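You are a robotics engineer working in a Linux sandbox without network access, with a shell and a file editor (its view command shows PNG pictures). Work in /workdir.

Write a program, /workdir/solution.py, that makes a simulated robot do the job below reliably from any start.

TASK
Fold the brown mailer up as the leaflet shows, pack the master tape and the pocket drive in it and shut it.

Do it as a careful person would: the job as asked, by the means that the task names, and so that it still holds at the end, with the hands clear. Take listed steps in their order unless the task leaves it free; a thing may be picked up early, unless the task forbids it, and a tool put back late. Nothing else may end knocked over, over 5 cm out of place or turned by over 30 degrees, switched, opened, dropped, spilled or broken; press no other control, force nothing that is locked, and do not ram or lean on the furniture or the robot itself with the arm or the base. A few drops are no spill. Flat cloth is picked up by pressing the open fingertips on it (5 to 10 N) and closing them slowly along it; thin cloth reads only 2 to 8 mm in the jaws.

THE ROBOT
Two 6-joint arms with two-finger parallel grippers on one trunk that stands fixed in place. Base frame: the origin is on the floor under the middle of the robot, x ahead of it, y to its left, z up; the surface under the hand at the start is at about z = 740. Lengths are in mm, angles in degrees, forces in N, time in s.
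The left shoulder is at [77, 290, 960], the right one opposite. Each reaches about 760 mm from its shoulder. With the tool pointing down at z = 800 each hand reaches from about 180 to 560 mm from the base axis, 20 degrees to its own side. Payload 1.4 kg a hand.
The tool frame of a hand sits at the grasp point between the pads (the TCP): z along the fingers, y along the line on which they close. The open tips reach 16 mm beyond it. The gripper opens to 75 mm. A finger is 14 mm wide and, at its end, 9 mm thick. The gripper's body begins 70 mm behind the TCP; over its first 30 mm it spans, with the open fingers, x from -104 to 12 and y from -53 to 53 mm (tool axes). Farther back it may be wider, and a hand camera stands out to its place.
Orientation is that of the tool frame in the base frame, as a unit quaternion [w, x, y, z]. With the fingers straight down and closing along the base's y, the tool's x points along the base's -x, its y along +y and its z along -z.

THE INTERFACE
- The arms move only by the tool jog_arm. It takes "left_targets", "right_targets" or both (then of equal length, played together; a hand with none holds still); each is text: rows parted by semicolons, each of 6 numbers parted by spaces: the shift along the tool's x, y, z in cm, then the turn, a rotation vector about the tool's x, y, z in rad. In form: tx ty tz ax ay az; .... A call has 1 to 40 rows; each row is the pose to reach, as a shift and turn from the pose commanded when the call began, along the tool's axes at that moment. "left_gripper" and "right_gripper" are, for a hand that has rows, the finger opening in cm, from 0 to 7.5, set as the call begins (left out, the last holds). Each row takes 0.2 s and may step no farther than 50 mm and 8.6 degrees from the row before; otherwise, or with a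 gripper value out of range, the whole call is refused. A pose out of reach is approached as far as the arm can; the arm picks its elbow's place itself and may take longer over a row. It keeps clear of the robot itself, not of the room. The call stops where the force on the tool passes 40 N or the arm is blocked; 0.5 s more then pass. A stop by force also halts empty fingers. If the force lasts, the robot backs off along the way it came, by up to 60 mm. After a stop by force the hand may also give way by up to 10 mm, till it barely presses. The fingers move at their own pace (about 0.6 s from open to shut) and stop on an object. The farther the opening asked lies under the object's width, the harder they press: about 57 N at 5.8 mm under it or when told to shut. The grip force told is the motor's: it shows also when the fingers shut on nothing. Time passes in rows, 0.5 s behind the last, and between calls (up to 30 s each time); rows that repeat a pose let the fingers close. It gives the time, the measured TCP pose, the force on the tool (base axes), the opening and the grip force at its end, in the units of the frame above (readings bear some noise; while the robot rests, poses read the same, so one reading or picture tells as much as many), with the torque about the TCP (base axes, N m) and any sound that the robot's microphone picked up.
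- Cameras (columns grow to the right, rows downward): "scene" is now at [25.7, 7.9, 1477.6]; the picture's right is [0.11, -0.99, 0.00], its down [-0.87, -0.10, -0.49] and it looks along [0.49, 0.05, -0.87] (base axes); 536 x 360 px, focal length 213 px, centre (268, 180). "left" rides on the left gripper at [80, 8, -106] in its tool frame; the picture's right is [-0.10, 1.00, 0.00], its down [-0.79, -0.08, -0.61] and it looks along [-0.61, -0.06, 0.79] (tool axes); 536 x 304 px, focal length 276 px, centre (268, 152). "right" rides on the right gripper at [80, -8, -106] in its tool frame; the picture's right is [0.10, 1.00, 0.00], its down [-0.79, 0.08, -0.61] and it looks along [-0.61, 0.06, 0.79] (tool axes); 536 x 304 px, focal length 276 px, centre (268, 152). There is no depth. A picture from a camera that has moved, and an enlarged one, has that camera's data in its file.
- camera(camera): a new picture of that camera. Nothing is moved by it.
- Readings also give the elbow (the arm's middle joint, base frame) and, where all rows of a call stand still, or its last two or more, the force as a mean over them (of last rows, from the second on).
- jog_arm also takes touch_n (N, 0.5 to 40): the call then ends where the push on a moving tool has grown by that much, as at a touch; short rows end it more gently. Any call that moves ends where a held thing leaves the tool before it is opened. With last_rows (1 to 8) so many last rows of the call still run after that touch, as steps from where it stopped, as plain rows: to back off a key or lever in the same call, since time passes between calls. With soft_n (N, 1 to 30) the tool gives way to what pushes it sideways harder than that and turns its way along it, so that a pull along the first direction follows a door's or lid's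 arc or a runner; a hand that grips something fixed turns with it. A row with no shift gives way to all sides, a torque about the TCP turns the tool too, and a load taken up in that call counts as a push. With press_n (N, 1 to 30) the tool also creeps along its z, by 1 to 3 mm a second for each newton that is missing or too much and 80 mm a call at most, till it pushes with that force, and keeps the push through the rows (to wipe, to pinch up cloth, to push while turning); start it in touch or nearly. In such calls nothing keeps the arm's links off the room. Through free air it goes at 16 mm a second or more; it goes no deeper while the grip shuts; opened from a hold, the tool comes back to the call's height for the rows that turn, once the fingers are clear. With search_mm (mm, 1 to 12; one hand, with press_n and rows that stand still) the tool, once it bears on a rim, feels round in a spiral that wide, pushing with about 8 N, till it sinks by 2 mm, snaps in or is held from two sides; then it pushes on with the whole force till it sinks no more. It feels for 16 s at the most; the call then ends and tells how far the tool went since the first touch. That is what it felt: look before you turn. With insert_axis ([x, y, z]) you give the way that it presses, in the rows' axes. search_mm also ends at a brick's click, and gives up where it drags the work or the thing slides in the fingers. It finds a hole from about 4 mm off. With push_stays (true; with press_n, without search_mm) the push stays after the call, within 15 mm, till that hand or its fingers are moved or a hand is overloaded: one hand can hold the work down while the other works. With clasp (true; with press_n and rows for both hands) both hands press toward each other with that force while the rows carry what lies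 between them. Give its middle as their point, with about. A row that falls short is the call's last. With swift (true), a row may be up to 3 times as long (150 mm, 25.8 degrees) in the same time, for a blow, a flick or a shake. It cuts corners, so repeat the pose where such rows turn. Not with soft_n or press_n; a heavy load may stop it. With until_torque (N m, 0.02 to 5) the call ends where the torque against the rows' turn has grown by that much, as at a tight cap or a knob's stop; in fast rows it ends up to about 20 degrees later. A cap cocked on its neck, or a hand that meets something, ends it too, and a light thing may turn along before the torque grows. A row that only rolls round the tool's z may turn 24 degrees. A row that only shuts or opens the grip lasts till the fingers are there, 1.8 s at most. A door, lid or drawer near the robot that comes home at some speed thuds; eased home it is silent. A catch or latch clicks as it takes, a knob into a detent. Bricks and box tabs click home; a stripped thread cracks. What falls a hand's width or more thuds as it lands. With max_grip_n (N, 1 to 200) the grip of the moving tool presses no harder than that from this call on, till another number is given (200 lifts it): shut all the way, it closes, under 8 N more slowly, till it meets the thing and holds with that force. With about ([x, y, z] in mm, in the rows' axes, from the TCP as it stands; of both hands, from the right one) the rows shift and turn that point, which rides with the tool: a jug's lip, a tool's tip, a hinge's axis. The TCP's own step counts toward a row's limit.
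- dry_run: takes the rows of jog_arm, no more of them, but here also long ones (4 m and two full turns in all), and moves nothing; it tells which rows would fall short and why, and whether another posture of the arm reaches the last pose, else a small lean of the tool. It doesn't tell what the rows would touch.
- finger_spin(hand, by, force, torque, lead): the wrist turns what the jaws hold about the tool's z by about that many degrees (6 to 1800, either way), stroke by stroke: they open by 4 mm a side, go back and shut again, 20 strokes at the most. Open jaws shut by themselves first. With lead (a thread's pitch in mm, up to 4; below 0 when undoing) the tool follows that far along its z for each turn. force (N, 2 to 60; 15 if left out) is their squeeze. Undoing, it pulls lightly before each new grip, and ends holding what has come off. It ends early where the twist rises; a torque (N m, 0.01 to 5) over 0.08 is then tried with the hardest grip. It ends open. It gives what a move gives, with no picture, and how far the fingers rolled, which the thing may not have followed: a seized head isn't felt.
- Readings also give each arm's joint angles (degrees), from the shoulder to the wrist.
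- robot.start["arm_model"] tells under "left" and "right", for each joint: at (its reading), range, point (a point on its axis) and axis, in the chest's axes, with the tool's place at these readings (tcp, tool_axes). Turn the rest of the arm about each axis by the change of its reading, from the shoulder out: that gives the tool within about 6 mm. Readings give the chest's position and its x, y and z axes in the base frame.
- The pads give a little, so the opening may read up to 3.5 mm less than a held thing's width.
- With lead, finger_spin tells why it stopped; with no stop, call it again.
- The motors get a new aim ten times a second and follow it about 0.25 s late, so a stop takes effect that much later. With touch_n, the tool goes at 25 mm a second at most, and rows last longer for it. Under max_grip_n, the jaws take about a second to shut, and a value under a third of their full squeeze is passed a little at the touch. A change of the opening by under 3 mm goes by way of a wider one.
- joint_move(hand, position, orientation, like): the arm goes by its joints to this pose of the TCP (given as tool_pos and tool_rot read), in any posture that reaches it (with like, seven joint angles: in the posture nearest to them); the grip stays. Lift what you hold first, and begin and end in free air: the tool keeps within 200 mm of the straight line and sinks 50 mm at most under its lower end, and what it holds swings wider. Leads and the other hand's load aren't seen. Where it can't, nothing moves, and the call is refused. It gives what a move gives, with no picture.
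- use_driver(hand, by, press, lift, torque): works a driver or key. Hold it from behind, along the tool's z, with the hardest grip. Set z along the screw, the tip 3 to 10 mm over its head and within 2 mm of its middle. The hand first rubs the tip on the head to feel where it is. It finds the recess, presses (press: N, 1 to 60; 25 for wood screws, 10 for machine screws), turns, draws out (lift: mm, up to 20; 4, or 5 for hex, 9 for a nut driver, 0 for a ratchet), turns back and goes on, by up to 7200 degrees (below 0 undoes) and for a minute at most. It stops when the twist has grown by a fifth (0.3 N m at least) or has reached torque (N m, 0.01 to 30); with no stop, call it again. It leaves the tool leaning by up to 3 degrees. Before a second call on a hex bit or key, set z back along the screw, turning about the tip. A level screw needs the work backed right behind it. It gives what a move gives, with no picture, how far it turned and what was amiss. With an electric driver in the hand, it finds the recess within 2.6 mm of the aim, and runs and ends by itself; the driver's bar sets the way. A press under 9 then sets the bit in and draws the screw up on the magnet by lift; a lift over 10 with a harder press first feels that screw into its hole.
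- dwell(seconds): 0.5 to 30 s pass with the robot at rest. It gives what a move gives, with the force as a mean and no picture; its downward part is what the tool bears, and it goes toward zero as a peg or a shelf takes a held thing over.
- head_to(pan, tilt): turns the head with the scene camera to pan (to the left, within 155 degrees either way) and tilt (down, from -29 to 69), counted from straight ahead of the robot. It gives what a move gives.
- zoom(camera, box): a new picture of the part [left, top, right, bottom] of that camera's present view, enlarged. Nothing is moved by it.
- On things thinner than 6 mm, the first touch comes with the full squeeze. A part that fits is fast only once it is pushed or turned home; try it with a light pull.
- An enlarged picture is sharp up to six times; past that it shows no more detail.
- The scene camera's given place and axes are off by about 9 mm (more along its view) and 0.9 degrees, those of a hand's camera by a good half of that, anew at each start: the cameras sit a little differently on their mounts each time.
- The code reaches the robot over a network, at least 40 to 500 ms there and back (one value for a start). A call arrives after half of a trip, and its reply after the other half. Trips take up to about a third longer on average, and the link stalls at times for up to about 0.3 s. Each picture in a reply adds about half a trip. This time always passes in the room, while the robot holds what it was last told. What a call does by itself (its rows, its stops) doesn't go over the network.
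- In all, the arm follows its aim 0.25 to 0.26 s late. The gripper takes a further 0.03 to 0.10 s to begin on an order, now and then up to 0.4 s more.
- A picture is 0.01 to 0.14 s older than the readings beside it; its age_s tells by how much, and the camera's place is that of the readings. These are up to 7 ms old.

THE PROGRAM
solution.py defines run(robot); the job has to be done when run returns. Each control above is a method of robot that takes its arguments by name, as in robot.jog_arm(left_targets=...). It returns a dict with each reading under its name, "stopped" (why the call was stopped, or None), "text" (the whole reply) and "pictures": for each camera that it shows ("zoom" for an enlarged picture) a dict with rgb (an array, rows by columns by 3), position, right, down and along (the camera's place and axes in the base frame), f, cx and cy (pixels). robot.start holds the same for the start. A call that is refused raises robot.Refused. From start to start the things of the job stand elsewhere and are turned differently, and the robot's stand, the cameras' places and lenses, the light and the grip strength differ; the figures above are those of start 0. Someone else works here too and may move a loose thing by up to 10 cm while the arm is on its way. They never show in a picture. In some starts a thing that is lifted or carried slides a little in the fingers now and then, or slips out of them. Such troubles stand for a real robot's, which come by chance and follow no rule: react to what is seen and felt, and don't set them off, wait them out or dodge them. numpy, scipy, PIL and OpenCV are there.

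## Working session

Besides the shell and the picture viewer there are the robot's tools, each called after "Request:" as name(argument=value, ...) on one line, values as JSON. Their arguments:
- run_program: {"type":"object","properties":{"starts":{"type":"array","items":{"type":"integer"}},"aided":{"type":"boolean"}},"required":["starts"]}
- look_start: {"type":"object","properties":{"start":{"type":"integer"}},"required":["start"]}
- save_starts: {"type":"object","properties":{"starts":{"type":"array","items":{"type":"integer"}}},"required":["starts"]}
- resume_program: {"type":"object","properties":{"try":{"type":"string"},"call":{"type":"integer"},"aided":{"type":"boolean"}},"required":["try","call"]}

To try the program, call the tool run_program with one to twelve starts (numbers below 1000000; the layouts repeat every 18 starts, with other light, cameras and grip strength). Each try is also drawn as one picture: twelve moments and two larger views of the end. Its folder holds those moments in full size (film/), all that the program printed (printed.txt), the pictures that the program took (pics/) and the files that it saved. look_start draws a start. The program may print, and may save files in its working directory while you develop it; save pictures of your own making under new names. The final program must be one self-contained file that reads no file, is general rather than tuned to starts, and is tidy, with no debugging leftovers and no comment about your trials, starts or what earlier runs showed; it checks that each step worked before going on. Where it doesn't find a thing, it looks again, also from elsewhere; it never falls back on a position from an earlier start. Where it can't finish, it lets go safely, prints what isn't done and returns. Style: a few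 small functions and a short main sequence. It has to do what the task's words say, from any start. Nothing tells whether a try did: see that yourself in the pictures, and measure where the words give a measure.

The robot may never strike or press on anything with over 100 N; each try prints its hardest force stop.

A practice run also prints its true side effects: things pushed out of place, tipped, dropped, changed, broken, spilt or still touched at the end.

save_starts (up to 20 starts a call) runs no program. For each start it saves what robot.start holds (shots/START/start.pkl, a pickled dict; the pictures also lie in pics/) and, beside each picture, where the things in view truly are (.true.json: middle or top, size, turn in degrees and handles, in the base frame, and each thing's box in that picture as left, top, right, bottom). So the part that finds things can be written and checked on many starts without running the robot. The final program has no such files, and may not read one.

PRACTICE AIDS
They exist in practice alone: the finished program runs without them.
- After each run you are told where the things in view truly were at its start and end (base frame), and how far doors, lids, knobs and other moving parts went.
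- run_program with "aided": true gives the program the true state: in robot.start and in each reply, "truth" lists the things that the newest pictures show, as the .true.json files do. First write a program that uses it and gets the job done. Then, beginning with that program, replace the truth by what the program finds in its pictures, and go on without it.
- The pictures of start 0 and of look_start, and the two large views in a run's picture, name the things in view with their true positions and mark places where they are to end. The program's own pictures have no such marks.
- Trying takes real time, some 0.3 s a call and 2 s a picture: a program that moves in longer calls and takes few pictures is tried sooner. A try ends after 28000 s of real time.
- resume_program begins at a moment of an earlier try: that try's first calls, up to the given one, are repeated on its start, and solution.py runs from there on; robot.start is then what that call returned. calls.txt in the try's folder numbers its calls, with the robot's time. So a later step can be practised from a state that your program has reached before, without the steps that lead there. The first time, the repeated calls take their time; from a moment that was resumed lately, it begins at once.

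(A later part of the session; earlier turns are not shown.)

```bash
cd /workdir; cat src/p_lid.py src/z_main.py src/o_place.py src/n_step.py
```

```text
TUCKED = 112  # bent so far, the tuck flap passes the front wall and keeps most of its spring


def behind_tuck(job, angle, gap=0, push=(0, 0, 0), radius=43, give=0):
    """The waypoint that lays the right hand's front finger on the outside of the tuck flap,
    when the lid gives way by so many degrees."""
    frame = panel_frames({**job.angle, 'tuck flap': angle, 'lid': job.angle['lid'] + give})['tuck flap']
    R = turn(X, job.angle['lid'] * (job.angle['lid'] > 12) + np.interp(angle, [40, TUCKED], [0, -30])) @ hand(1, 55, 0, 90)
    return by_finger(1, frame((18, 212 + radius, -gap - np.interp(angle, [0, 60], [6.5, 10]))), R, 54, frame.R @ push)


def fold_tuck(job):
    """Clamps the lid high up and pushes the tuck flap over."""
    grip_panel(job, -1, 'lid', (-58, 50, 116), hand(-1, 72, 1, 90), 14)
    report(job, 'clamp', 'bw l tf llw', -1)
    set_upright(job, -1, 14)
    report(job, 'clamp', 'bw l tf llw', -1)
    look(job, {'back wall': (70, 100)})
    start, holder = job.angle['tuck flap'], job.now(-1)
    first = behind_tuck(job, start, 18)[0]
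    job.go(1, at(first(-85 * Z) - 70 * Y, first.R), at(first(-85 * Z), first.R), at(first.p, first.R), speed=200, grip=54)
    for part in np.split(np.r_[start + np.arange(3), np.linspace(start + 10, TUCKED + 4, 12)], 3):
        way = [behind_tuck(job, a, push=np.interp(a - start, [0, 3, 40], [2, 7, 6]) * Z) for a in part]
        job.both({1: way, -1: [at(holder.p, holder.R, -14 * Z - push * Y) for _, push in way]}, speed=45)
        report(job, 'tuck %d' % part[-1], 'bw l tf', 1, -1)
    job.hands.dwell(5)
    last = behind_tuck(job, 60, 15, radius=34)[0]
    job.go(1, behind_tuck(job, 95, radius=34), at(last.p, last.R), at(last(-60 * Z), last.R))
    report(job, 'rest', 'bw l tf', 1, -1)


def fold_wing(job, side):
    """Pushes a wing round with the front finger and pinches it flat against the lid."""
    name, R, opening = NAME[side] + ' lid wing', hand(side, 74, 0, 90), 52
    place_tray(job, side)
    grip_panel(job, -side, 'front wall', (-side * 22, -55, 49), turn(X, 4) @ hand(-side, 62, 0, 90), 16, 86)
    report(job, 'held', 'bw l tf llw rlw', -side)
    look(job)

    def behind(angle, gap=5, force=0):
        give = {'back wall': np.interp(force * cos(angle), [-2, 0, 2], [84, job.angle['back wall'], 91]),
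                'lid': 1.6 * force * cos(angle)}
        frame = panel_frames({**job.angle, **give, name: angle})[name]
        return by_finger(side, frame((side * 113, 152, -1.5 - gap)), R, opening, force * frame.R @ Z)
    start = job.angle[name]
    first = behind(start, 22)[0]
    job.go(side, at(first(-45 * Z) - 60 * Y + 15 * Z, R), at(first(-45 * Z), R), at(first.p, R), speed=200, grip=opening)
    for part in np.split(np.r_[start + np.arange(3), np.linspace(start + 10, 135, 12)], 3):
        job.go(side, *[behind(a, force=np.interp(a - start, [0, 3, 40], [1.5, 5, 4])) for a in part], speed=45)
        report(job, 'wing %d' % part[-1], 'bw l tf llw rlw', side, -side)
    job.go(side, at(job.now(side).p - 10 * Y, R), grip=30)
    job.hands.grip(side, 7.5)
    report(job, 'pinch', 'bw l tf llw rlw', side, -side)
    job.hands.dwell(5)
    job.go(side, behind(140), behind(110), behind(90), behind(80, 12), at(behind(80, 12)[0](-60 * Z), R), speed=60, grip=opening)
    job.angle['back wall'] = 84  # it has given way so far
    report(job, 'rest', 'bw l tf llw rlw', side, -side)


def lid_frame(job, angle):
    return panel_frames({**job.angle, 'lid': angle})['lid']


def straddle(job):
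    """Pushes the tuck flap toward the lid's crease, and pinches it so against the wings."""
    first = behind_tuck(job, 58, 18, radius=40)[0]
    way_in = [at(first(-70 * Z), first.R), at(first.p, first.R)]
    job.go(1, *way_in, speed=200, grip=54)
    for part, limit in zip(np.split(np.linspace(58, TUCKED - 2, 8), 2), (5.6, 7)):
        way = [behind_tuck(job, a, 0, np.interp(a, [56, 80], [0, 5.5]) * vec(0, -np.interp(a, [70, 105], [.6, 0]), 1),
                           np.interp(a, [58, 110], [40, 35]), np.interp(a, [58, 70, 110], [0, 4, 3])) for a in part]
        job.go(1, *way, speed=45)
        report(job, 'push %d' % (1 + (limit > 6)), 'bw l tf', 1)
        if np.linalg.norm(job.hands.arm[1].force()) > limit:
            job.go(1, *way_in[::-1])
            raise Failed('the tuck flap does not give way')
    job.gripping.add(1)
    job.hands.grip(1, 32, 10)
    report(job, 'straddle', 'bw l tf', 1)
    job.angle['lid'] += 4


def swing_lid(job):
    """Carries the lid round till the tuck flap's end is behind the front wall.
    Gives the point of the lid that the back finger lies on."""
    start = job.angle['lid']
    grasp = lid_frame(job, start).inverse() @ job.now(1)

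    def on_lid(angle):
        """The force that shuts the lid and neither tips nor slides the mailer."""
        return lid_frame(job, angle).R @ vec(0, -min(7, 2.6 / np.tan(np.radians(max(angle, 1)))), 2.6)
    job.go(1, at(job.now(1).p, job.now(1).R, on_lid(start) * (start > 12) - 7 * Z * (start <= 12)))
    report(job, 'free', 'bw l tf llw rlw', 1)
    for a, b in ((8, 24), (32, 48), (52, 58), (62, 70)):
        if b > start:
            job.go(1, *[(lid_frame(job, a) @ grasp, on_lid(a)) for a in np.linspace(max(a, start), b, 3)], speed=50)
        report(job, 'lid %d' % b, 'fw bw l tf llw rlw', 1)
    return grasp((0, -22, -4))


def tuck_in(job):
    """Swings the lid over, lets the tuck flap go behind the front wall and pushes the lid down."""
    place_tray(job)
    straddle(job)
    spot, opening = swing_lid(job), 48

    def press(angle, slant, force):
        R = turn(X, slant) @ hand(1, 50, 0, 90)
        return at(lid_frame(job, angle)(spot) + R @ (0, opening / 2 + 4, 4), R, (0, -.4, -force))
    job.go(1, at(job.now(1).p, job.now(1).R, (0, -.4, -4.5)))
    report(job, 'firm', 'fw bw l tf llw rlw', 1)
    job.gripping.remove(1)
    job.go(1, press(76, 25, 4.5), speed=40, grip=opening)
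    report(job, 'open', 'fw bw l tf llw rlw', 1)
    job.go(1, press(80, 10, 4.5), press(86, -3, 6), press(92, -10, 11), speed=40)
    job.hands.dwell(6)
    report(job, 'home', 'fw bw l tf llw rlw', 1)
    job.go(1, at(job.now(1).p, job.now(1).R), at(job.now(1).p + 70 * Z, job.now(1).R), speed=40)
    job.angle.update({'back wall': 91, 'tuck flap': 88})
    report(job, 'tucked', 'fw bw l tf llw rlw', 1)


def press_home(job):
    """Presses the lid down while the other hand sets the front wall upright, so that it holds the tuck flap fast."""
    top, front = hand(1, 45, 0, 90), hand(-1, 45, 20, 90)
    job.go(1, at((30, -22, 140), top), at((-12, -22, 88), top), speed=200, grip=0)
    job.go(1, *[at((-12, -22, 64), top, -force * Z) for force in (0, 3, 7, 12)], speed=40)
    job.go(-1, at((-65, -95, 95), front), at((-20, -78, 44), front), speed=200, grip=0)
    job.go(-1, at((-20, -63, 44), front, 4 * Y), speed=40)
    job.hands.dwell(8)
    report(job, 'upright', 'fw bw l tf llw rlw', 1, -1)
    job.go(-1, at((-20, -80, 44), front), at((-65, -95, 95), front))
    job.go(1, at(job.now(1).p, top), at(job.now(1).p + 70 * Z, top), speed=40)
    report(job, 'shut', 'fw bw l tf llw rlw', 1)


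def close_up_lid(job):
    place_tray(job)
    attempt(job, 'fold the tuck flap', fold_tuck, lambda: job.angle['tuck flap'] > 20, {'tuck flap': (-20, 80)}, 3)
    job.angle['tuck flap'] = 62  # seen almost edge on, it can't be measured well
    mark(job, 'tuck')
    for side in NAME:
        wing = NAME[side] + ' lid wing'
        attempt(job, 'fold the ' + wing, lambda job: fold_wing(job, side), lambda: job.angle[wing] > 84, {wing: (0, 120)}, 4)
    mark(job, 'wings')
    shut(job)


def reopen(job):
    """Pushes a lid that has sprung back half way upright again, by the tuck flap's edge."""
    R, start = hand(1, 55, 0, 90), job.angle['lid']

    def on_edge(angle, gap=0, force=0):
        frame = panel_frames({**job.angle, 'lid': angle, 'back wall': np.interp(angle, [10, start], [84, 91])})['tuck flap']
        edge = frame((-40, 267, 0)) - (gap + 11) * Y
        return at(edge + 14 * R @ Z, R, force * np.cross(edge - (0, 50, 62), X) / 130)
    hold(job, -1, (-78, -40), hand(-1, 62, 0, 90), (0, 0, -14), 66)
    report(job, 'ledge', 'bw l tf llw rlw', -1)
    first = on_edge(start, 16)[0]
    job.go(1, at(first(-80 * Z), R), at(first.p, R), speed=200, grip=0)
    for part in np.split(np.linspace(start, -40, 12), 4):
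        job.go(1, *[on_edge(a, force=np.interp(start - a, [0, 80], [.5, 3])) for a in part], speed=60)
        report(job, 'open %d' % part[-1], 'bw l tf llw rlw', 1, -1)
    job.hands.dwell(6)
    job.go(1, on_edge(0), on_edge(20, 15), at(on_edge(20, 15)[0](-80 * Z), R))
    job.angle['back wall'] = 84
    report(job, 'opened', 'bw l tf llw rlw', 1, -1)


def look_at_lid(job):
    """From the head a lid that is ajar looks much like a shut one, so the right hand looks at it from the side."""
    job.go(1, *[at((200, 0, 170), hand(1, 20, 0, 90))] * 3, speed=220, grip=75)
    picture = job.hand_picture(1)
    search_angle(job, picture, [{'back wall': wall, 'lid': lid} for wall in (83, 91) for lid in range(16, 97, 4)], ['tuck flap'])
    search_angle(job, picture, guesses('tuck flap', 40, 100), [])
    report(job, 'beside %d %d' % (job.angle['lid'], job.angle['tuck flap']), 'bw l tf', 1)
    make_way(job, 1)
    look_well(job)


def shut(job):
    """Does what the lid's angle calls for, till it is seen to be shut. It only stays low if the tuck flap is in."""
    for _ in range(8):
        step = press_home if job.angle['lid'] > 58 else reopen if job.angle['lid'] > 18 else tuck_in
        try_once(job, step, {'lid': (0, 96)})
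        if job.angle['lid'] > 24:
            look_at_lid(job)
        if step is press_home and job.angle['back wall'] + job.angle['lid'] > 178 and job.angle['front wall'] > 84:
            return
    raise Failed('the lid does not stay shut')


def set_out(job):
    survey(job)
    look_well(job)
    clear_space(job)
    place_blank(job)


STEPS = {'lay the flat mailer ready': set_out, 'fold its walls': fold_walls,
         'pack the master tape and the pocket drive': pack, 'shut the lid': close_up_lid}


def run(robot):
    job, to_do = Job(robot), list(STEPS)
    try:
        while to_do:
            STEPS[to_do[0]](job)
            to_do.pop(0)
        print('The mailer is folded, packed and shut.')
    except Exception as trouble:
        with suppress(Exception):
            withdraw(job)
        print('Stopped: %s. Not done: %s.' % (trouble, '; '.join(to_do)))


MIDDLE = vec(0, 45, 0)  # the flat blank lies within 230 mm of this point
SLIDING = .42  # friction of card on the table
WORKING_ROOM = {1: (355, 205, 0), 0: (0, 0, 0), -1: (-295, 125, 0)}  # how far a hand that works from the side stands out


def placed(job, point, where, yaw):
    """The mailer's frame with this point of it at this place."""
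    R = turn(Z, yaw)
    return Frame(vec(*where, job.box.p[2]) - R @ (point * vec(1, 1, 0)), R)


def best_place(job, point, where, yaws, landings, outline=corners({}), ahead=slice(-90, 91, 5)):
    """The mailer's frame with a point of it near a place: its outline clear of other things at each yaw,
    and at the last with room on the table to land a finger at some spots."""
    places = np.insert(np.mgrid[ahead, -90:91:5].reshape(2, -1).T + where, 2, 0, axis=1)[:, None]
    clear = job.table.clear(places + np.concatenate([(outline - point) @ turn(Z, yaw).T for yaw in yaws]))
    inside = job.table.inside(places + (np.array(landings) - point) @ turn(Z, yaws[-1]).T)
    lack = np.maximum(15 - clear.min(axis=1), 0) + np.maximum(22 - inside.min(axis=1), 0)
    return placed(job, point, places[np.argmin(np.linalg.norm(places[:, 0, :2] - where, axis=1) + 5 * lack), 0, :2], yaws[-1])


def blank_place(job):
    """Where the front wall's edge is handy for the right hand and the lid's wing for the left, and neither is too near the trunk."""
    places = [best_place(job, MIDDLE, (400, 40), [yaw], [(26, -124, 0), (-92, 211, 0)]) for yaw in (-47, -41, -35)]
    return next((place for place in places if place.p[0] > 340), places[-1])


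def tray_place(job, side=0, flap=0, spot=(0, 0, 0)):
    """Where the mailer stands once its walls are up: with room for a hand on one side and,
    if need be, with table beyond a side flap's end or at a spot."""
    outline = np.vstack([corners({'front wall': 90, 'back wall': 66}), np.linspace(0, WORKING_ROOM[side], 16)])
    places = [best_place(job, np.zeros(3), (386, 25), [yaw], [(flap * 224, -27, 0), spot], outline, slice(-5, 31, 5))
              for yaw in (-90, 14 * flap - 90)]
    return places[int(places[0].p[0] > 405)]


def lies_at(job, goal, point=(0, 0, 0), turned=4):
    return np.linalg.norm(job.box(point) - goal(point)) < 11.5 and abs(wrap(job.box.yaw - goal.yaw)) < turned


def slide(job, sides, goal, force, extra=1.):
    """Takes the mailer to the goal with hands that press on it or grip it."""
    grasps, start, twist = {side: job.now(side) for side in sides}, job.box, wrap(goal.yaw - job.box.yaw)
    pivot = np.mean([grasp.p for grasp in grasps.values()], axis=0)
    poses = [placed(job, pivot, (start(pivot) + share * (goal(pivot) - start(pivot)))[:2], start.yaw + share * twist)
             for share in np.linspace(0, extra, 9)]
    ways = {}
    for side, grasp in grasps.items():
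        path = [pose @ grasp for pose in poses]
        heading = np.gradient([step.p for step in path], axis=0)
        heading /= np.linalg.norm(heading, axis=1)[:, None] + .3
        ways[side] = [(path[0], -force * Z)] + [(step, force * (SLIDING * h - Z)) for step, h in zip(path, heading)]
    job.hands.move(ways, speed=90)
    job.box = goal


def press_spots(start, goal):
    """For each hand, a spot well inside the blank, far out on its own side and clear of the trunk, and how the hand stands there."""
    inside = cv2.erode(np.uint8(LABELS >= 0), np.ones((57, 57)))[::20, ::20]
    spots, pose = np.insert(np.argwhere(inside)[:, ::-1] * 10. - GRID, 2, 0, axis=1), start.toward(goal, .5)
    ahead, left, _ = (pose(spots) - (370, pose(MIDDLE)[1], 0)).T
    cost = .8 * np.maximum(np.abs(ahead) - 15, 0) + 3 * np.maximum(305 - np.minimum(start(spots), goal(spots))[:, 0], 0)
    return {side: (spots[np.argmin(np.abs(left + side * 125) + cost)], turn(Z, -90 - pose.yaw) @ hand(side, out=28, roll=72))
            for side in NAME}


def drag(job):
    """Presses the fingertips of both hands on the flat blank, and slides and turns it toward its place."""
    goal = blank_place(job)
    twist = wrap(goal.yaw - job.box.yaw)
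    if abs(twist) > 48:
        goal = best_place(job, MIDDLE, (400, 40), job.box.yaw + np.sign(twist) * np.arange(0, 45, 11), [MIDDLE])
    spots = press_spots(job.box, goal).items()
    job.both({side: [at(spot + 80 * Z, R), at(spot + 35 * Z, R)] for side, (spot, R) in spots}, speed=220, grip=0)
    job.both({side: [at(spot + 2 * Z, R)] for side, (spot, R) in spots}, speed=50)
    slide(job, NAME, goal, 6, 1.1)
    report(job, 'dragged', '', 1, -1)


def place_blank(job):
    attempt(job, 'turn the flat mailer', drag, lambda: lies_at(job, blank_place(job), MIDDLE, 6), tries=9)


def place_tray(job, side=0, flap=0, spot=(0, 0, 0)):
    """Moves the mailer by its front wall."""
    def carry(job):
        grip_front(job, -1, 28, 9, 0)
        grasp = job.now(-1)
        slide(job, [-1], goal, 0)
        report(job, 'slid', '', -1)
        job.go(-1, at(grasp.p + (grasp.p - job.now(-1).p) * (1, 1, 0), grasp.R))  # friction in the joints leaves the hand short
        report(job, 'carried', '', -1)
    goal = tray_place(job, side, flap, spot)
    attempt(job, 'set the mailer straight', carry, lambda: lies_at(job, goal) and job.angle['front wall'] > 78,
            {'back wall': (56, 100)})


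def hold(job, side, point, R, push, height=5):
    """Presses shut fingertips on the card."""
    point = vec(*point, height)
    job.go(side, at(point + 85 * Z, R), at(point + 14 * Z, R), speed=220, grip=0)
    job.go(side, at(point - 4 * Z, R), speed=60)
    job.go(side, at(job.now(side).p, R, push))


def grip_panel(job, side, name, point, R, force, angle=91):
    """Grips a panel that stands about upright, sets its wall to an angle and presses the mailer on the table by it."""
    upright = Frame(point, R)
    now = panel_frames(job.angle)[name] @ panel_frames({'front wall': angle, 'back wall': angle})[name].inverse() @ upright
    rolled = R @ turn(rotvec(R.T @ now.R) * (.3, 1, 1))  # the arm can't follow the whole slant of the lid
    job.go(side, *round_lid(job, side, Frame(now(-95 * Z), rolled)), speed=220, grip=75 if name == 'lid' else 56)
    job.go(side, at(now.p, rolled), speed=100)
    job.gripping.add(side)
    if not 1 < job.hands.grip(side, 0) < 8:
        raise Failed('the fingers missed the ' + name)
    job.go(side, at(upright.p + (job.now(side).p - now.p) * (1, 0, 1), R, -force * Z / 2), speed=50)
    job.go(side, at(job.now(side).p, R, -force * Z))
    job.angle[name.replace('lid', 'back wall')] = angle - 1


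def set_upright(job, side, force, pulls=(2, 4, 4, 0)):
    """Draws the gripped lid forward. A back wall that leans out tips the mailer and lifts its ears."""
    holder = job.now(side)
    job.go(side, *[at(holder.p - 5 * Y, holder.R, (0, -pull, -force)) for pull in pulls])


def grip_front(job, side, x=48, out=30, force=16):
    grip_panel(job, side, 'front wall', (side * x, -51, 35), hand(side, out, -1, 90), force)


def lift_off(job, *sides, height=110):
    """Takes the load off the hands, lets go and draws them back along the fingers."""
    for side in job.gripping & set(sides):
        job.go(side, at(job.now(side).p, job.now(side).R))
        job.hands.grip(side, 45)
        job.gripping.remove(side)
        job.go(side, at(job.now(side)(-70 * Z), job.now(side).R), speed=150)
    now = {side: job.now(side) for side in sides}
    job.both({side: [at(pose.p, pose.R), at(pose(-max(0, height - pose.p[2]) * Z), pose.R)] for side, pose in now.items()}, speed=200)


def withdraw(job):
    """Lets go and takes both hands clear, even if a move is stopped on the way."""
    for _ in range(3):
        with suppress(Failed):
            lift_off(job, *NAME)
            return make_way(job, *NAME)
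    raise Failed('the hands are caught')


def try_once(job, step, unsure=None):
    """Runs a step as far as it goes, and looks at what it has done. Unsure names the angles that it changes, with their ranges."""
    try:
        step(job)
    except Failed as trouble:
        print('Setback:', trouble)
        report(job, 'FAILED %s' % trouble, '', 1, -1)
    withdraw(job)
    look_well(job, unsure)


def attempt(job, what, step, done, unsure=None, tries=5):
    """Repeats a step till a new picture shows that it has worked."""
    for _ in range(tries):
        if done():
            return
        try_once(job, step, unsure)
    if not done():
        raise Failed('could not ' + what)
```

```bash
cd /workdir; cat src/p_fold.py
```

```text
class Flap:
    """A wall of the mailer, and the point of an edge by which a hand raises it."""

    def __init__(self, name, side, pivot, edge, moment):
        self.name, self.side = name, side
        self.pivot = vec(*pivot, 1.5)
        self.radius = np.linalg.norm(vec(*edge, 1.5) - self.pivot)
        self.out = (vec(*edge, 1.5) - self.pivot) / self.radius
        self.force = moment / self.radius

    def along(self, angle):
        return self.out * cos(angle) + Z * sin(angle)

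    def normal(self, angle):
        return Z * cos(angle) - self.out * sin(angle)

    def edge(self, angle):
        return self.pivot + self.radius * self.along(angle)

    def behind(self, angle, overlap):
        """Where the fingertips are when they lie against the flap, so far below its edge."""
        point = self.edge(angle) - overlap * self.along(max(angle, 90)) + 8 * self.out
        return np.maximum(point, (-np.inf, -np.inf, 3))


def break_crease(job, flap, R, top, squeeze, slant=(0, 0, 0)):
    """Slides the shut fingers over the table against the edge of a flat wall and lifts it by friction."""
    side, out = flap.side, flap.out
    beside = flap.edge(0) + 14 * out + 3 * Z
    job.go(side, at(beside + 70 * Z, R), at(beside + 10 * Z, R), speed=220, grip=0)
    job.go(side, at(beside - 6 * Z, R), at(beside - 6 * Z, R, -3.5 * Z), speed=40)
    start = job.now(side).p - 6 * out
    job.go(side, *[at(start, R, -share * min(squeeze[1][0], 7.5) * (out + slant) - 3.5 * Z) for share in np.linspace(.3, 1, 8)])
    offset = job.now(side).p - flap.edge(0)
    report(job, 'touch', ini(flap.name), side, -side)
    if abs(offset @ out - 7) > 9:
        raise Failed('the fingers missed the edge of the ' + flap.name)
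    way = [at(flap.edge(a) + offset, R, flap.force * min(1, a / 8) * flap.normal(a) - np.interp(a, *squeeze) * (flap.along(a) + slant))
           for a in (0, 3, *np.arange(top, 6, -10)[::-1])]
    job.go(side, *way, speed=flap.radius * .8)
    report(job, 'lift', ini(flap.name), side, -side)
    job.go(side, at(job.now(side).p + 8 * out, R), at(flap.edge(top / 2) + 25 * out + 12 * Z, R), speed=150)


def push_over(job, flap, stance, top, overlap, last):
    """Gets behind a wall that has begun to rise, pushes it on to the top angle and holds it there.
    Stance gives the hand's rotation at each angle."""
    side, start = flap.side, job.angle[flap.name]
    first = flap.behind(start, overlap) + 14 * flap.out
    job.go(side, at(first + 10 * flap.out + (overlap + 20) * Z, stance(start)), at(first, stance(start)), speed=220, grip=0)
    way = []
    for a in np.linspace(start, top, 14):
        across, along = np.interp(a, [start, start * 1.5 + 25], [0, 1]), np.interp(a, [35, 50, 80], [.8, .6, 0])
        push = across * flap.normal(a) - along * flap.along(a)
        way.append(at(flap.behind(a, overlap), stance(a), flap.force * np.interp(a, [start, start + 12], [0, 1]) * push))
    job.go(side, *way, at(flap.behind(top, overlap), stance(top), last * flap.force * flap.normal(top)), speed=flap.radius)
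    job.hands.dwell(7)
    report(job, 'over', ini(flap.name) + ' l llw', side, -side)
    back = [at(flap.behind(a, overlap), stance(a)) for a in np.linspace(top - 10, 65, 6)]
    job.go(side, *back, at(flap.behind(62, -25), stance(62)), speed=200)
    report(job, 'rest', ini(flap.name) + ' l llw', side, -side)


def raise_front(job):
    flap = Flap('front wall', 1, (26, -51.5), (26, -112.3), 265)
    if job.angle[flap.name] < 8:
        hold(job, -1, (0, 22), hand(-1, near=-33, roll=90), (0, -4, -18))
        break_crease(job, flap, hand(1, roll=-90), 50, ([15, 50], [8, 7.5]))
    else:
        hold(job, -1, (-10, 62), hand(-1, near=-33, roll=90), (0, -3, -15))
        push_over(job, flap, lambda angle: hand(1, 10, 15, -90), 148, np.interp(job.angle[flap.name], [24, 32], [13, 18]), 2.8)


def raise_back(job):
    """The half-raised lid outweighs the floor and tips it, so its angle is measured with the floor held down."""
    flap = Flap('back wall', -1, (-92, 51.5), (-92, 199), 265)
    if job.angle[flap.name] < 35:
        hold(job, 1, (-20, 5), hand(1, out=30, roll=60), (0, 3, -18))
        look(job, {flap.name: (0, 40)})
        for enough in 12, 12, 7, 6:
            if job.angle[flap.name] >= enough:
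                break
            break_crease(job, flap, hand(-1, roll=71), 55, ([15, 50], [8, 5]), -.3 * X)
            make_way(job, -1)
            look(job, {flap.name: (0, 40)})
        lift_off(job, 1)
    if job.angle[flap.name] >= 6:
        hold(job, 1, (141, 0), hand(1, out=33, near=21), (0, 0, -18))
        push_over(job, flap, lambda angle: hand(-1, np.interp(angle, [105, 145], [39, 15]), roll=85), 145, 18, 1.3)
        job.go(1, at(job.now(1).p + 100 * Z, job.now(1).R), speed=200)


EAR_STANCES = {'back': ([0, 60, 100], [(42, 10, -25), (45, 16, -30), (45, 28, -30)]),
               'front': ([0, 60, 130], [(40, 18, 100), (45, 15, 90), (45, 8, 80)])}


def fold_ear(job, side, end):
    """Pushes an ear round low down, so that its wall stays upright."""
    name, toward = '%s %s ear' % (NAME[side], end), 1 if end == 'back' else -1

    def behind(angle, gap=10, radius=36, force=0):
        frame = panel_frames({**job.angle, name: angle})[name]
        knots, stances = EAR_STANCES[end]
        R = hand(side, *(np.interp(angle, knots, column) for column in zip(*stances)))
        return at(frame((side * (80 + radius), toward * 65, -gap)), R, force * frame.R @ Z)
    start = job.angle[name]
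    first = behind(start, 22, 85)[0]
    job.go(side, at(first.p + 70 * Z, first.R), at(first.p, first.R), behind(start, 22), speed=200, grip=0)
    job.go(side, *[behind(a, force=np.interp(a - start, [0, 15], [0, 3])) for a in np.linspace(start, 146, 14)], speed=45)
    job.hands.dwell(3)
    report(job, 'ear', ini(name) + ' fw bw', side, -side)
    last = behind(146)[0]
    job.go(side, behind(125), behind(110), at(behind(110)[0].p + (side * 45, 0, 70), last.R), speed=150)
    report(job, 'rest', ini(name) + ' fw bw', side, -side)


def fold_ears(job, side):
    place_tray(job, side)
    grip_front(job, -side)
    report(job, 'grip', 'fw', -side)
    for end in ('back', 'front'):
        if job.angle['%s %s ear' % (NAME[side], end)] < 68:
            fold_ear(job, side, end)


def by_finger(side, point, R, opening, push=(0, 0, 0)):
    """The waypoint that puts the middle of one finger's tip on a point: the inner finger, or the front one if the hand is rolled."""
    return at(point + R @ (0, -side * (opening / 2 + 4), 4), R, push)


def behind_strip(side, outer, bend, across=0., along=0., gap=5):
    """The waypoint that lays the inner finger on the end of a side flap whose two upper creases share the bend."""
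    parts, slope = side_parts(side), outer + bend
    frame = panel_frames(dict(zip(parts, (outer, bend / 2, bend / 2))))[parts[2]]
    lean, near = np.interp(slope, [60, 130, 180, 240], [0, 15, 15, 0]), np.interp(slope, [40, 100], [0, 32])
    point = frame((side * 209.5, np.interp(slope, [40, 120], [-20, -13]), -1.5))
    point -= turn(-side * Y, max(slope, 90 - lean)) @ (side * 20, 0, gap)
    return by_finger(side, np.maximum(point, (-np.inf, -np.inf, 8)), hand(side, lean, near), 62, frame.R @ (-side * along, 0, across))


def stand_up(job, side, outer, bend):
    """Pushes a side flap that is half rolled upright with the outer finger, and rolls it on with the inner one."""
    R, flap = hand(side, 42, 30), Flap(None, side, (side * 83.3, -13), (side * 140, -13), 170)
    way = [by_finger(-side, flap.edge(a) - 6 * flap.normal(a), R, 40, flap.force * flap.normal(a) * (a > outer))
           for a in np.linspace(outer - 5, 96, 7)]
    job.go(side, at(way[0][0](-70 * Z), R), way[0], speed=220, grip=40)
    for finger, push in (behind_strip(side, 90, b, 3.3, -2) for b in (bend, 125)):
        way.append(by_finger(side, finger((0, side * 35, -4)), hand(side, 20, 32), 40, push))
    job.go(side, *way, speed=60)
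    report(job, 'stood', ' '.join(map(ini, side_parts(side))), side)


def roll_over(job, side):
    """Pushes a half-raised side flap up, over the ears and down with one finger, while the other comes to lie outside."""
    outer, top, inner = (job.angle[name] for name in side_parts(side))
    bend, first = top + inner, behind_strip(side, outer, top + inner, gap=20)[0]
    if bend > 75:
        stand_up(job, side, outer, bend)
        steps, bend = [(90, 128, 3.3, -2)] * 2, 128
    else:
        job.go(side, at(first.p + (side * 10, 0, 60), first.R), at(first.p, first.R), speed=220, grip=62)
        steps = [(o, bend + np.interp(o - outer, [0, 20], [0, 22]), np.interp(o - outer, [0, 15], [.5, 1.7]),
                  np.interp(o + bend, [30, 70], [2, 0])) for o in np.linspace(outer, 90, 7)]
    steps += [(90, b, 3.3, np.interp(b, [90, 130], [0, -2])) for b in np.linspace(min(bend + 22, 130), 152, 9)[1:]]
    for i in range(0, len(steps), 5):
        job.go(side, *(behind_strip(side, *step) for step in steps[i:i + 5]), speed=70, grip=62)
        report(job, 'roll %d %d' % steps[i + 4][:2], ' '.join(map(ini, side_parts(side))) + ' fw bw l llw', side)
        lag = side * (job.now(side).p - behind_strip(side, *steps[i + 4])[0].p)[0]
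        if lag > (8.5 if steps[i + 4][1] < 135 else 18) or np.linalg.norm(job.hands.arm[side].force()) > 10:
            job.go(side, *(behind_strip(side, *step[:2]) for step in steps[i + 3::-2]), at(first.p, first.R), speed=70)
            raise Failed('the %s wall is caught' % NAME[side])


def lean_back(job, side, shift):
    """Lets the gripped lid go back a little. A back wall that is quite upright gets under a side wall's top and props it."""
    job.go(side, at(job.now(side).p + shift * Y, job.now(side).R, -15 * Z), speed=30)
    report(job, 'eased', 'bw l', side)


def rock(job, side, squeeze):
    """Grips the double wall and leans inward. The fingers roll on it, and the inner one draws the inner wall down."""
    R, clicks, x = hand(side, 0, 32), job.hands.clicks, job.now(side).p[0]
    job.hands.grip(side, 14)
    job.go(side, at((x, -10, 25), R))
    job.hands.grip(side, 0, squeeze)
    point = job.now(side).p
    for angle in 0, 4.5, 9, 13, 17, 20:
        if job.hands.clicks == clicks:
            job.go(side, *[at(point, turn(Y, -side * angle) @ R, (side * angle * squeeze / 80, 0, -12))] * 2, speed=30)
            report(job, 'rock %g %.0f' % (squeeze, angle), ' '.join(map(ini, side_parts(side))), side)
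    job.go(side, at(job.now(side).p, job.now(side).R))
    job.hands.grip(side, 28)
    job.go(side, at(point, R))


def latch(job, side):
    """Squeezes the double wall shut, and works the inner wall down till its tab clicks into the slot."""
    R, clicks = hand(side, 0, 32), job.hands.clicks
    job.go(side, *[at((side * 84, -10, 26), R, -6 * Z)] * 2, grip=46)
    job.go(side, at((side * 79, -10, job.now(side).p[2]), R))
    report(job, 'deep', ' '.join(map(ini, side_parts(side))) + ' fw bw', side)
    for squeeze, forward in (20, True), (20, False), (12, True), (30, False):
        if job.hands.clicks > clicks:
            break
        if forward:
            set_upright(job, -side, 15, (2, 3))
        else:
            lean_back(job, -side, 6)
        if job.hands.grip(side, 0) > 11:
            report(job, 'jam', ' '.join(map(ini, side_parts(side))) + ' fw bw', side)
            job.go(side, at(job.now(side).p, R, 4 * Z), at(job.now(side).p, R))
        report(job, 'shut', ' '.join(map(ini, side_parts(side))) + ' fw bw l', side, -side)
        if job.hands.clicks == clicks:
            rock(job, side, squeeze)


def flatten_wing(job):
    """Pushes back the wing by which the back wall was raised, as it would stand in the side flap's way."""
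    R = hand(-1, 35, 10, 90)
    job.go(-1, at((-135, 5, 150), R), at((-108, 12, 118), R), speed=200, grip=0)
    job.go(-1, at((-108, 60, 118), R, 2.5 * Y), speed=60)
    report(job, 'flatten', 'llw l bw', -1)
    job.go(-1, at((-108, 25, 118), R), at((-150, 5, 140), R), speed=150)
    job.angle['left lid wing'] = -3
    report(job, 'flat', 'llw l bw', -1)


def raise_side(job, side):
    """Lifts a side flap off the table, and tells whether a finger fits under its end."""
    names = side_parts(side)

    def risen():
        return panel_frames(job.angle)[names[2]]((side * 209.5, 0, 0))[2] >= 15
    for _ in range(3):
        if not risen():
            break_crease(job, Flap(names[0], side, (side * 83.3, -27), (side * 209.5, -27), 160), hand(side), 55, ([3, 15], [6, 3]))
            make_way(job, side)
            look(job, {names[0]: (0, 60)})
    return risen()


def fold_side(job, side):
    """One hand holds the mailer by its lid while the other rolls a side flap over the ears."""
    place_tray(job, side, side)
    grip_panel(job, -side, 'lid', (-side * 57, 51, 91), turn(X, -2) @ hand(-side, 55, 0, 90), 15)
    report(job, 'held', 'fw bw l', -side)
    if side < 0:
        flatten_wing(job)
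        make_way(job, -1)
    look(job, {'back wall': (60, 100)})
    if job.angle['back wall'] < 78:
        raise Failed('the back wall is not upright')
    if side > 0 and job.angle['back wall'] > 88:
        lean_back(job, -side, 2)
    if raise_side(job, side):
        roll_over(job, side)
        clicks = job.hands.clicks
        try:
            latch(job, side)
        finally:
            job.hands.grip(side, 40)
            if job.hands.clicks == clicks:  # a loose inner wall would hook the finger
                steps = (90, 150), (90, 130), (80, 110), (60, 100), (45, 90, 0, 0, 25)
                job.go(side, *(behind_strip(side, *step) for step in steps), speed=60, grip=62)
                report(job, 'backed', ' '.join(map(ini, side_parts(side))), side)


def fold_walls(job):
    attempt(job, 'raise the front wall', raise_front, lambda: job.angle['front wall'] > 74, {'front wall': (0, 100)}, 7)
    attempt(job, 'raise the back wall', raise_back, lambda: job.angle['back wall'] > 62,
            {'back wall': (0, 100), 'left lid wing': (0, 50)})
    mark(job, 'back')
    for side in NAME:
        ears = ['%s %s ear' % (NAME[side], end) for end in ('back', 'front')]
        attempt(job, 'fold the %s ears' % NAME[side], lambda job: fold_ears(job, side),
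                lambda: min(job.angle[ear] for ear in ears) > 68, {'back wall': (56, 100), **dict.fromkeys(ears, (0, 110))}, 3)
    mark(job, 'ears')
    for side in NAME:
        parts = side_parts(side)
        attempt(job, 'fold the %s wall' % NAME[side], lambda job: fold_side(job, side),
                lambda: sum(job.angle[part] for part in parts) > 245, {'back wall': (56, 100), parts[0]: (0, 60)})
    mark(job, 'tray')
```

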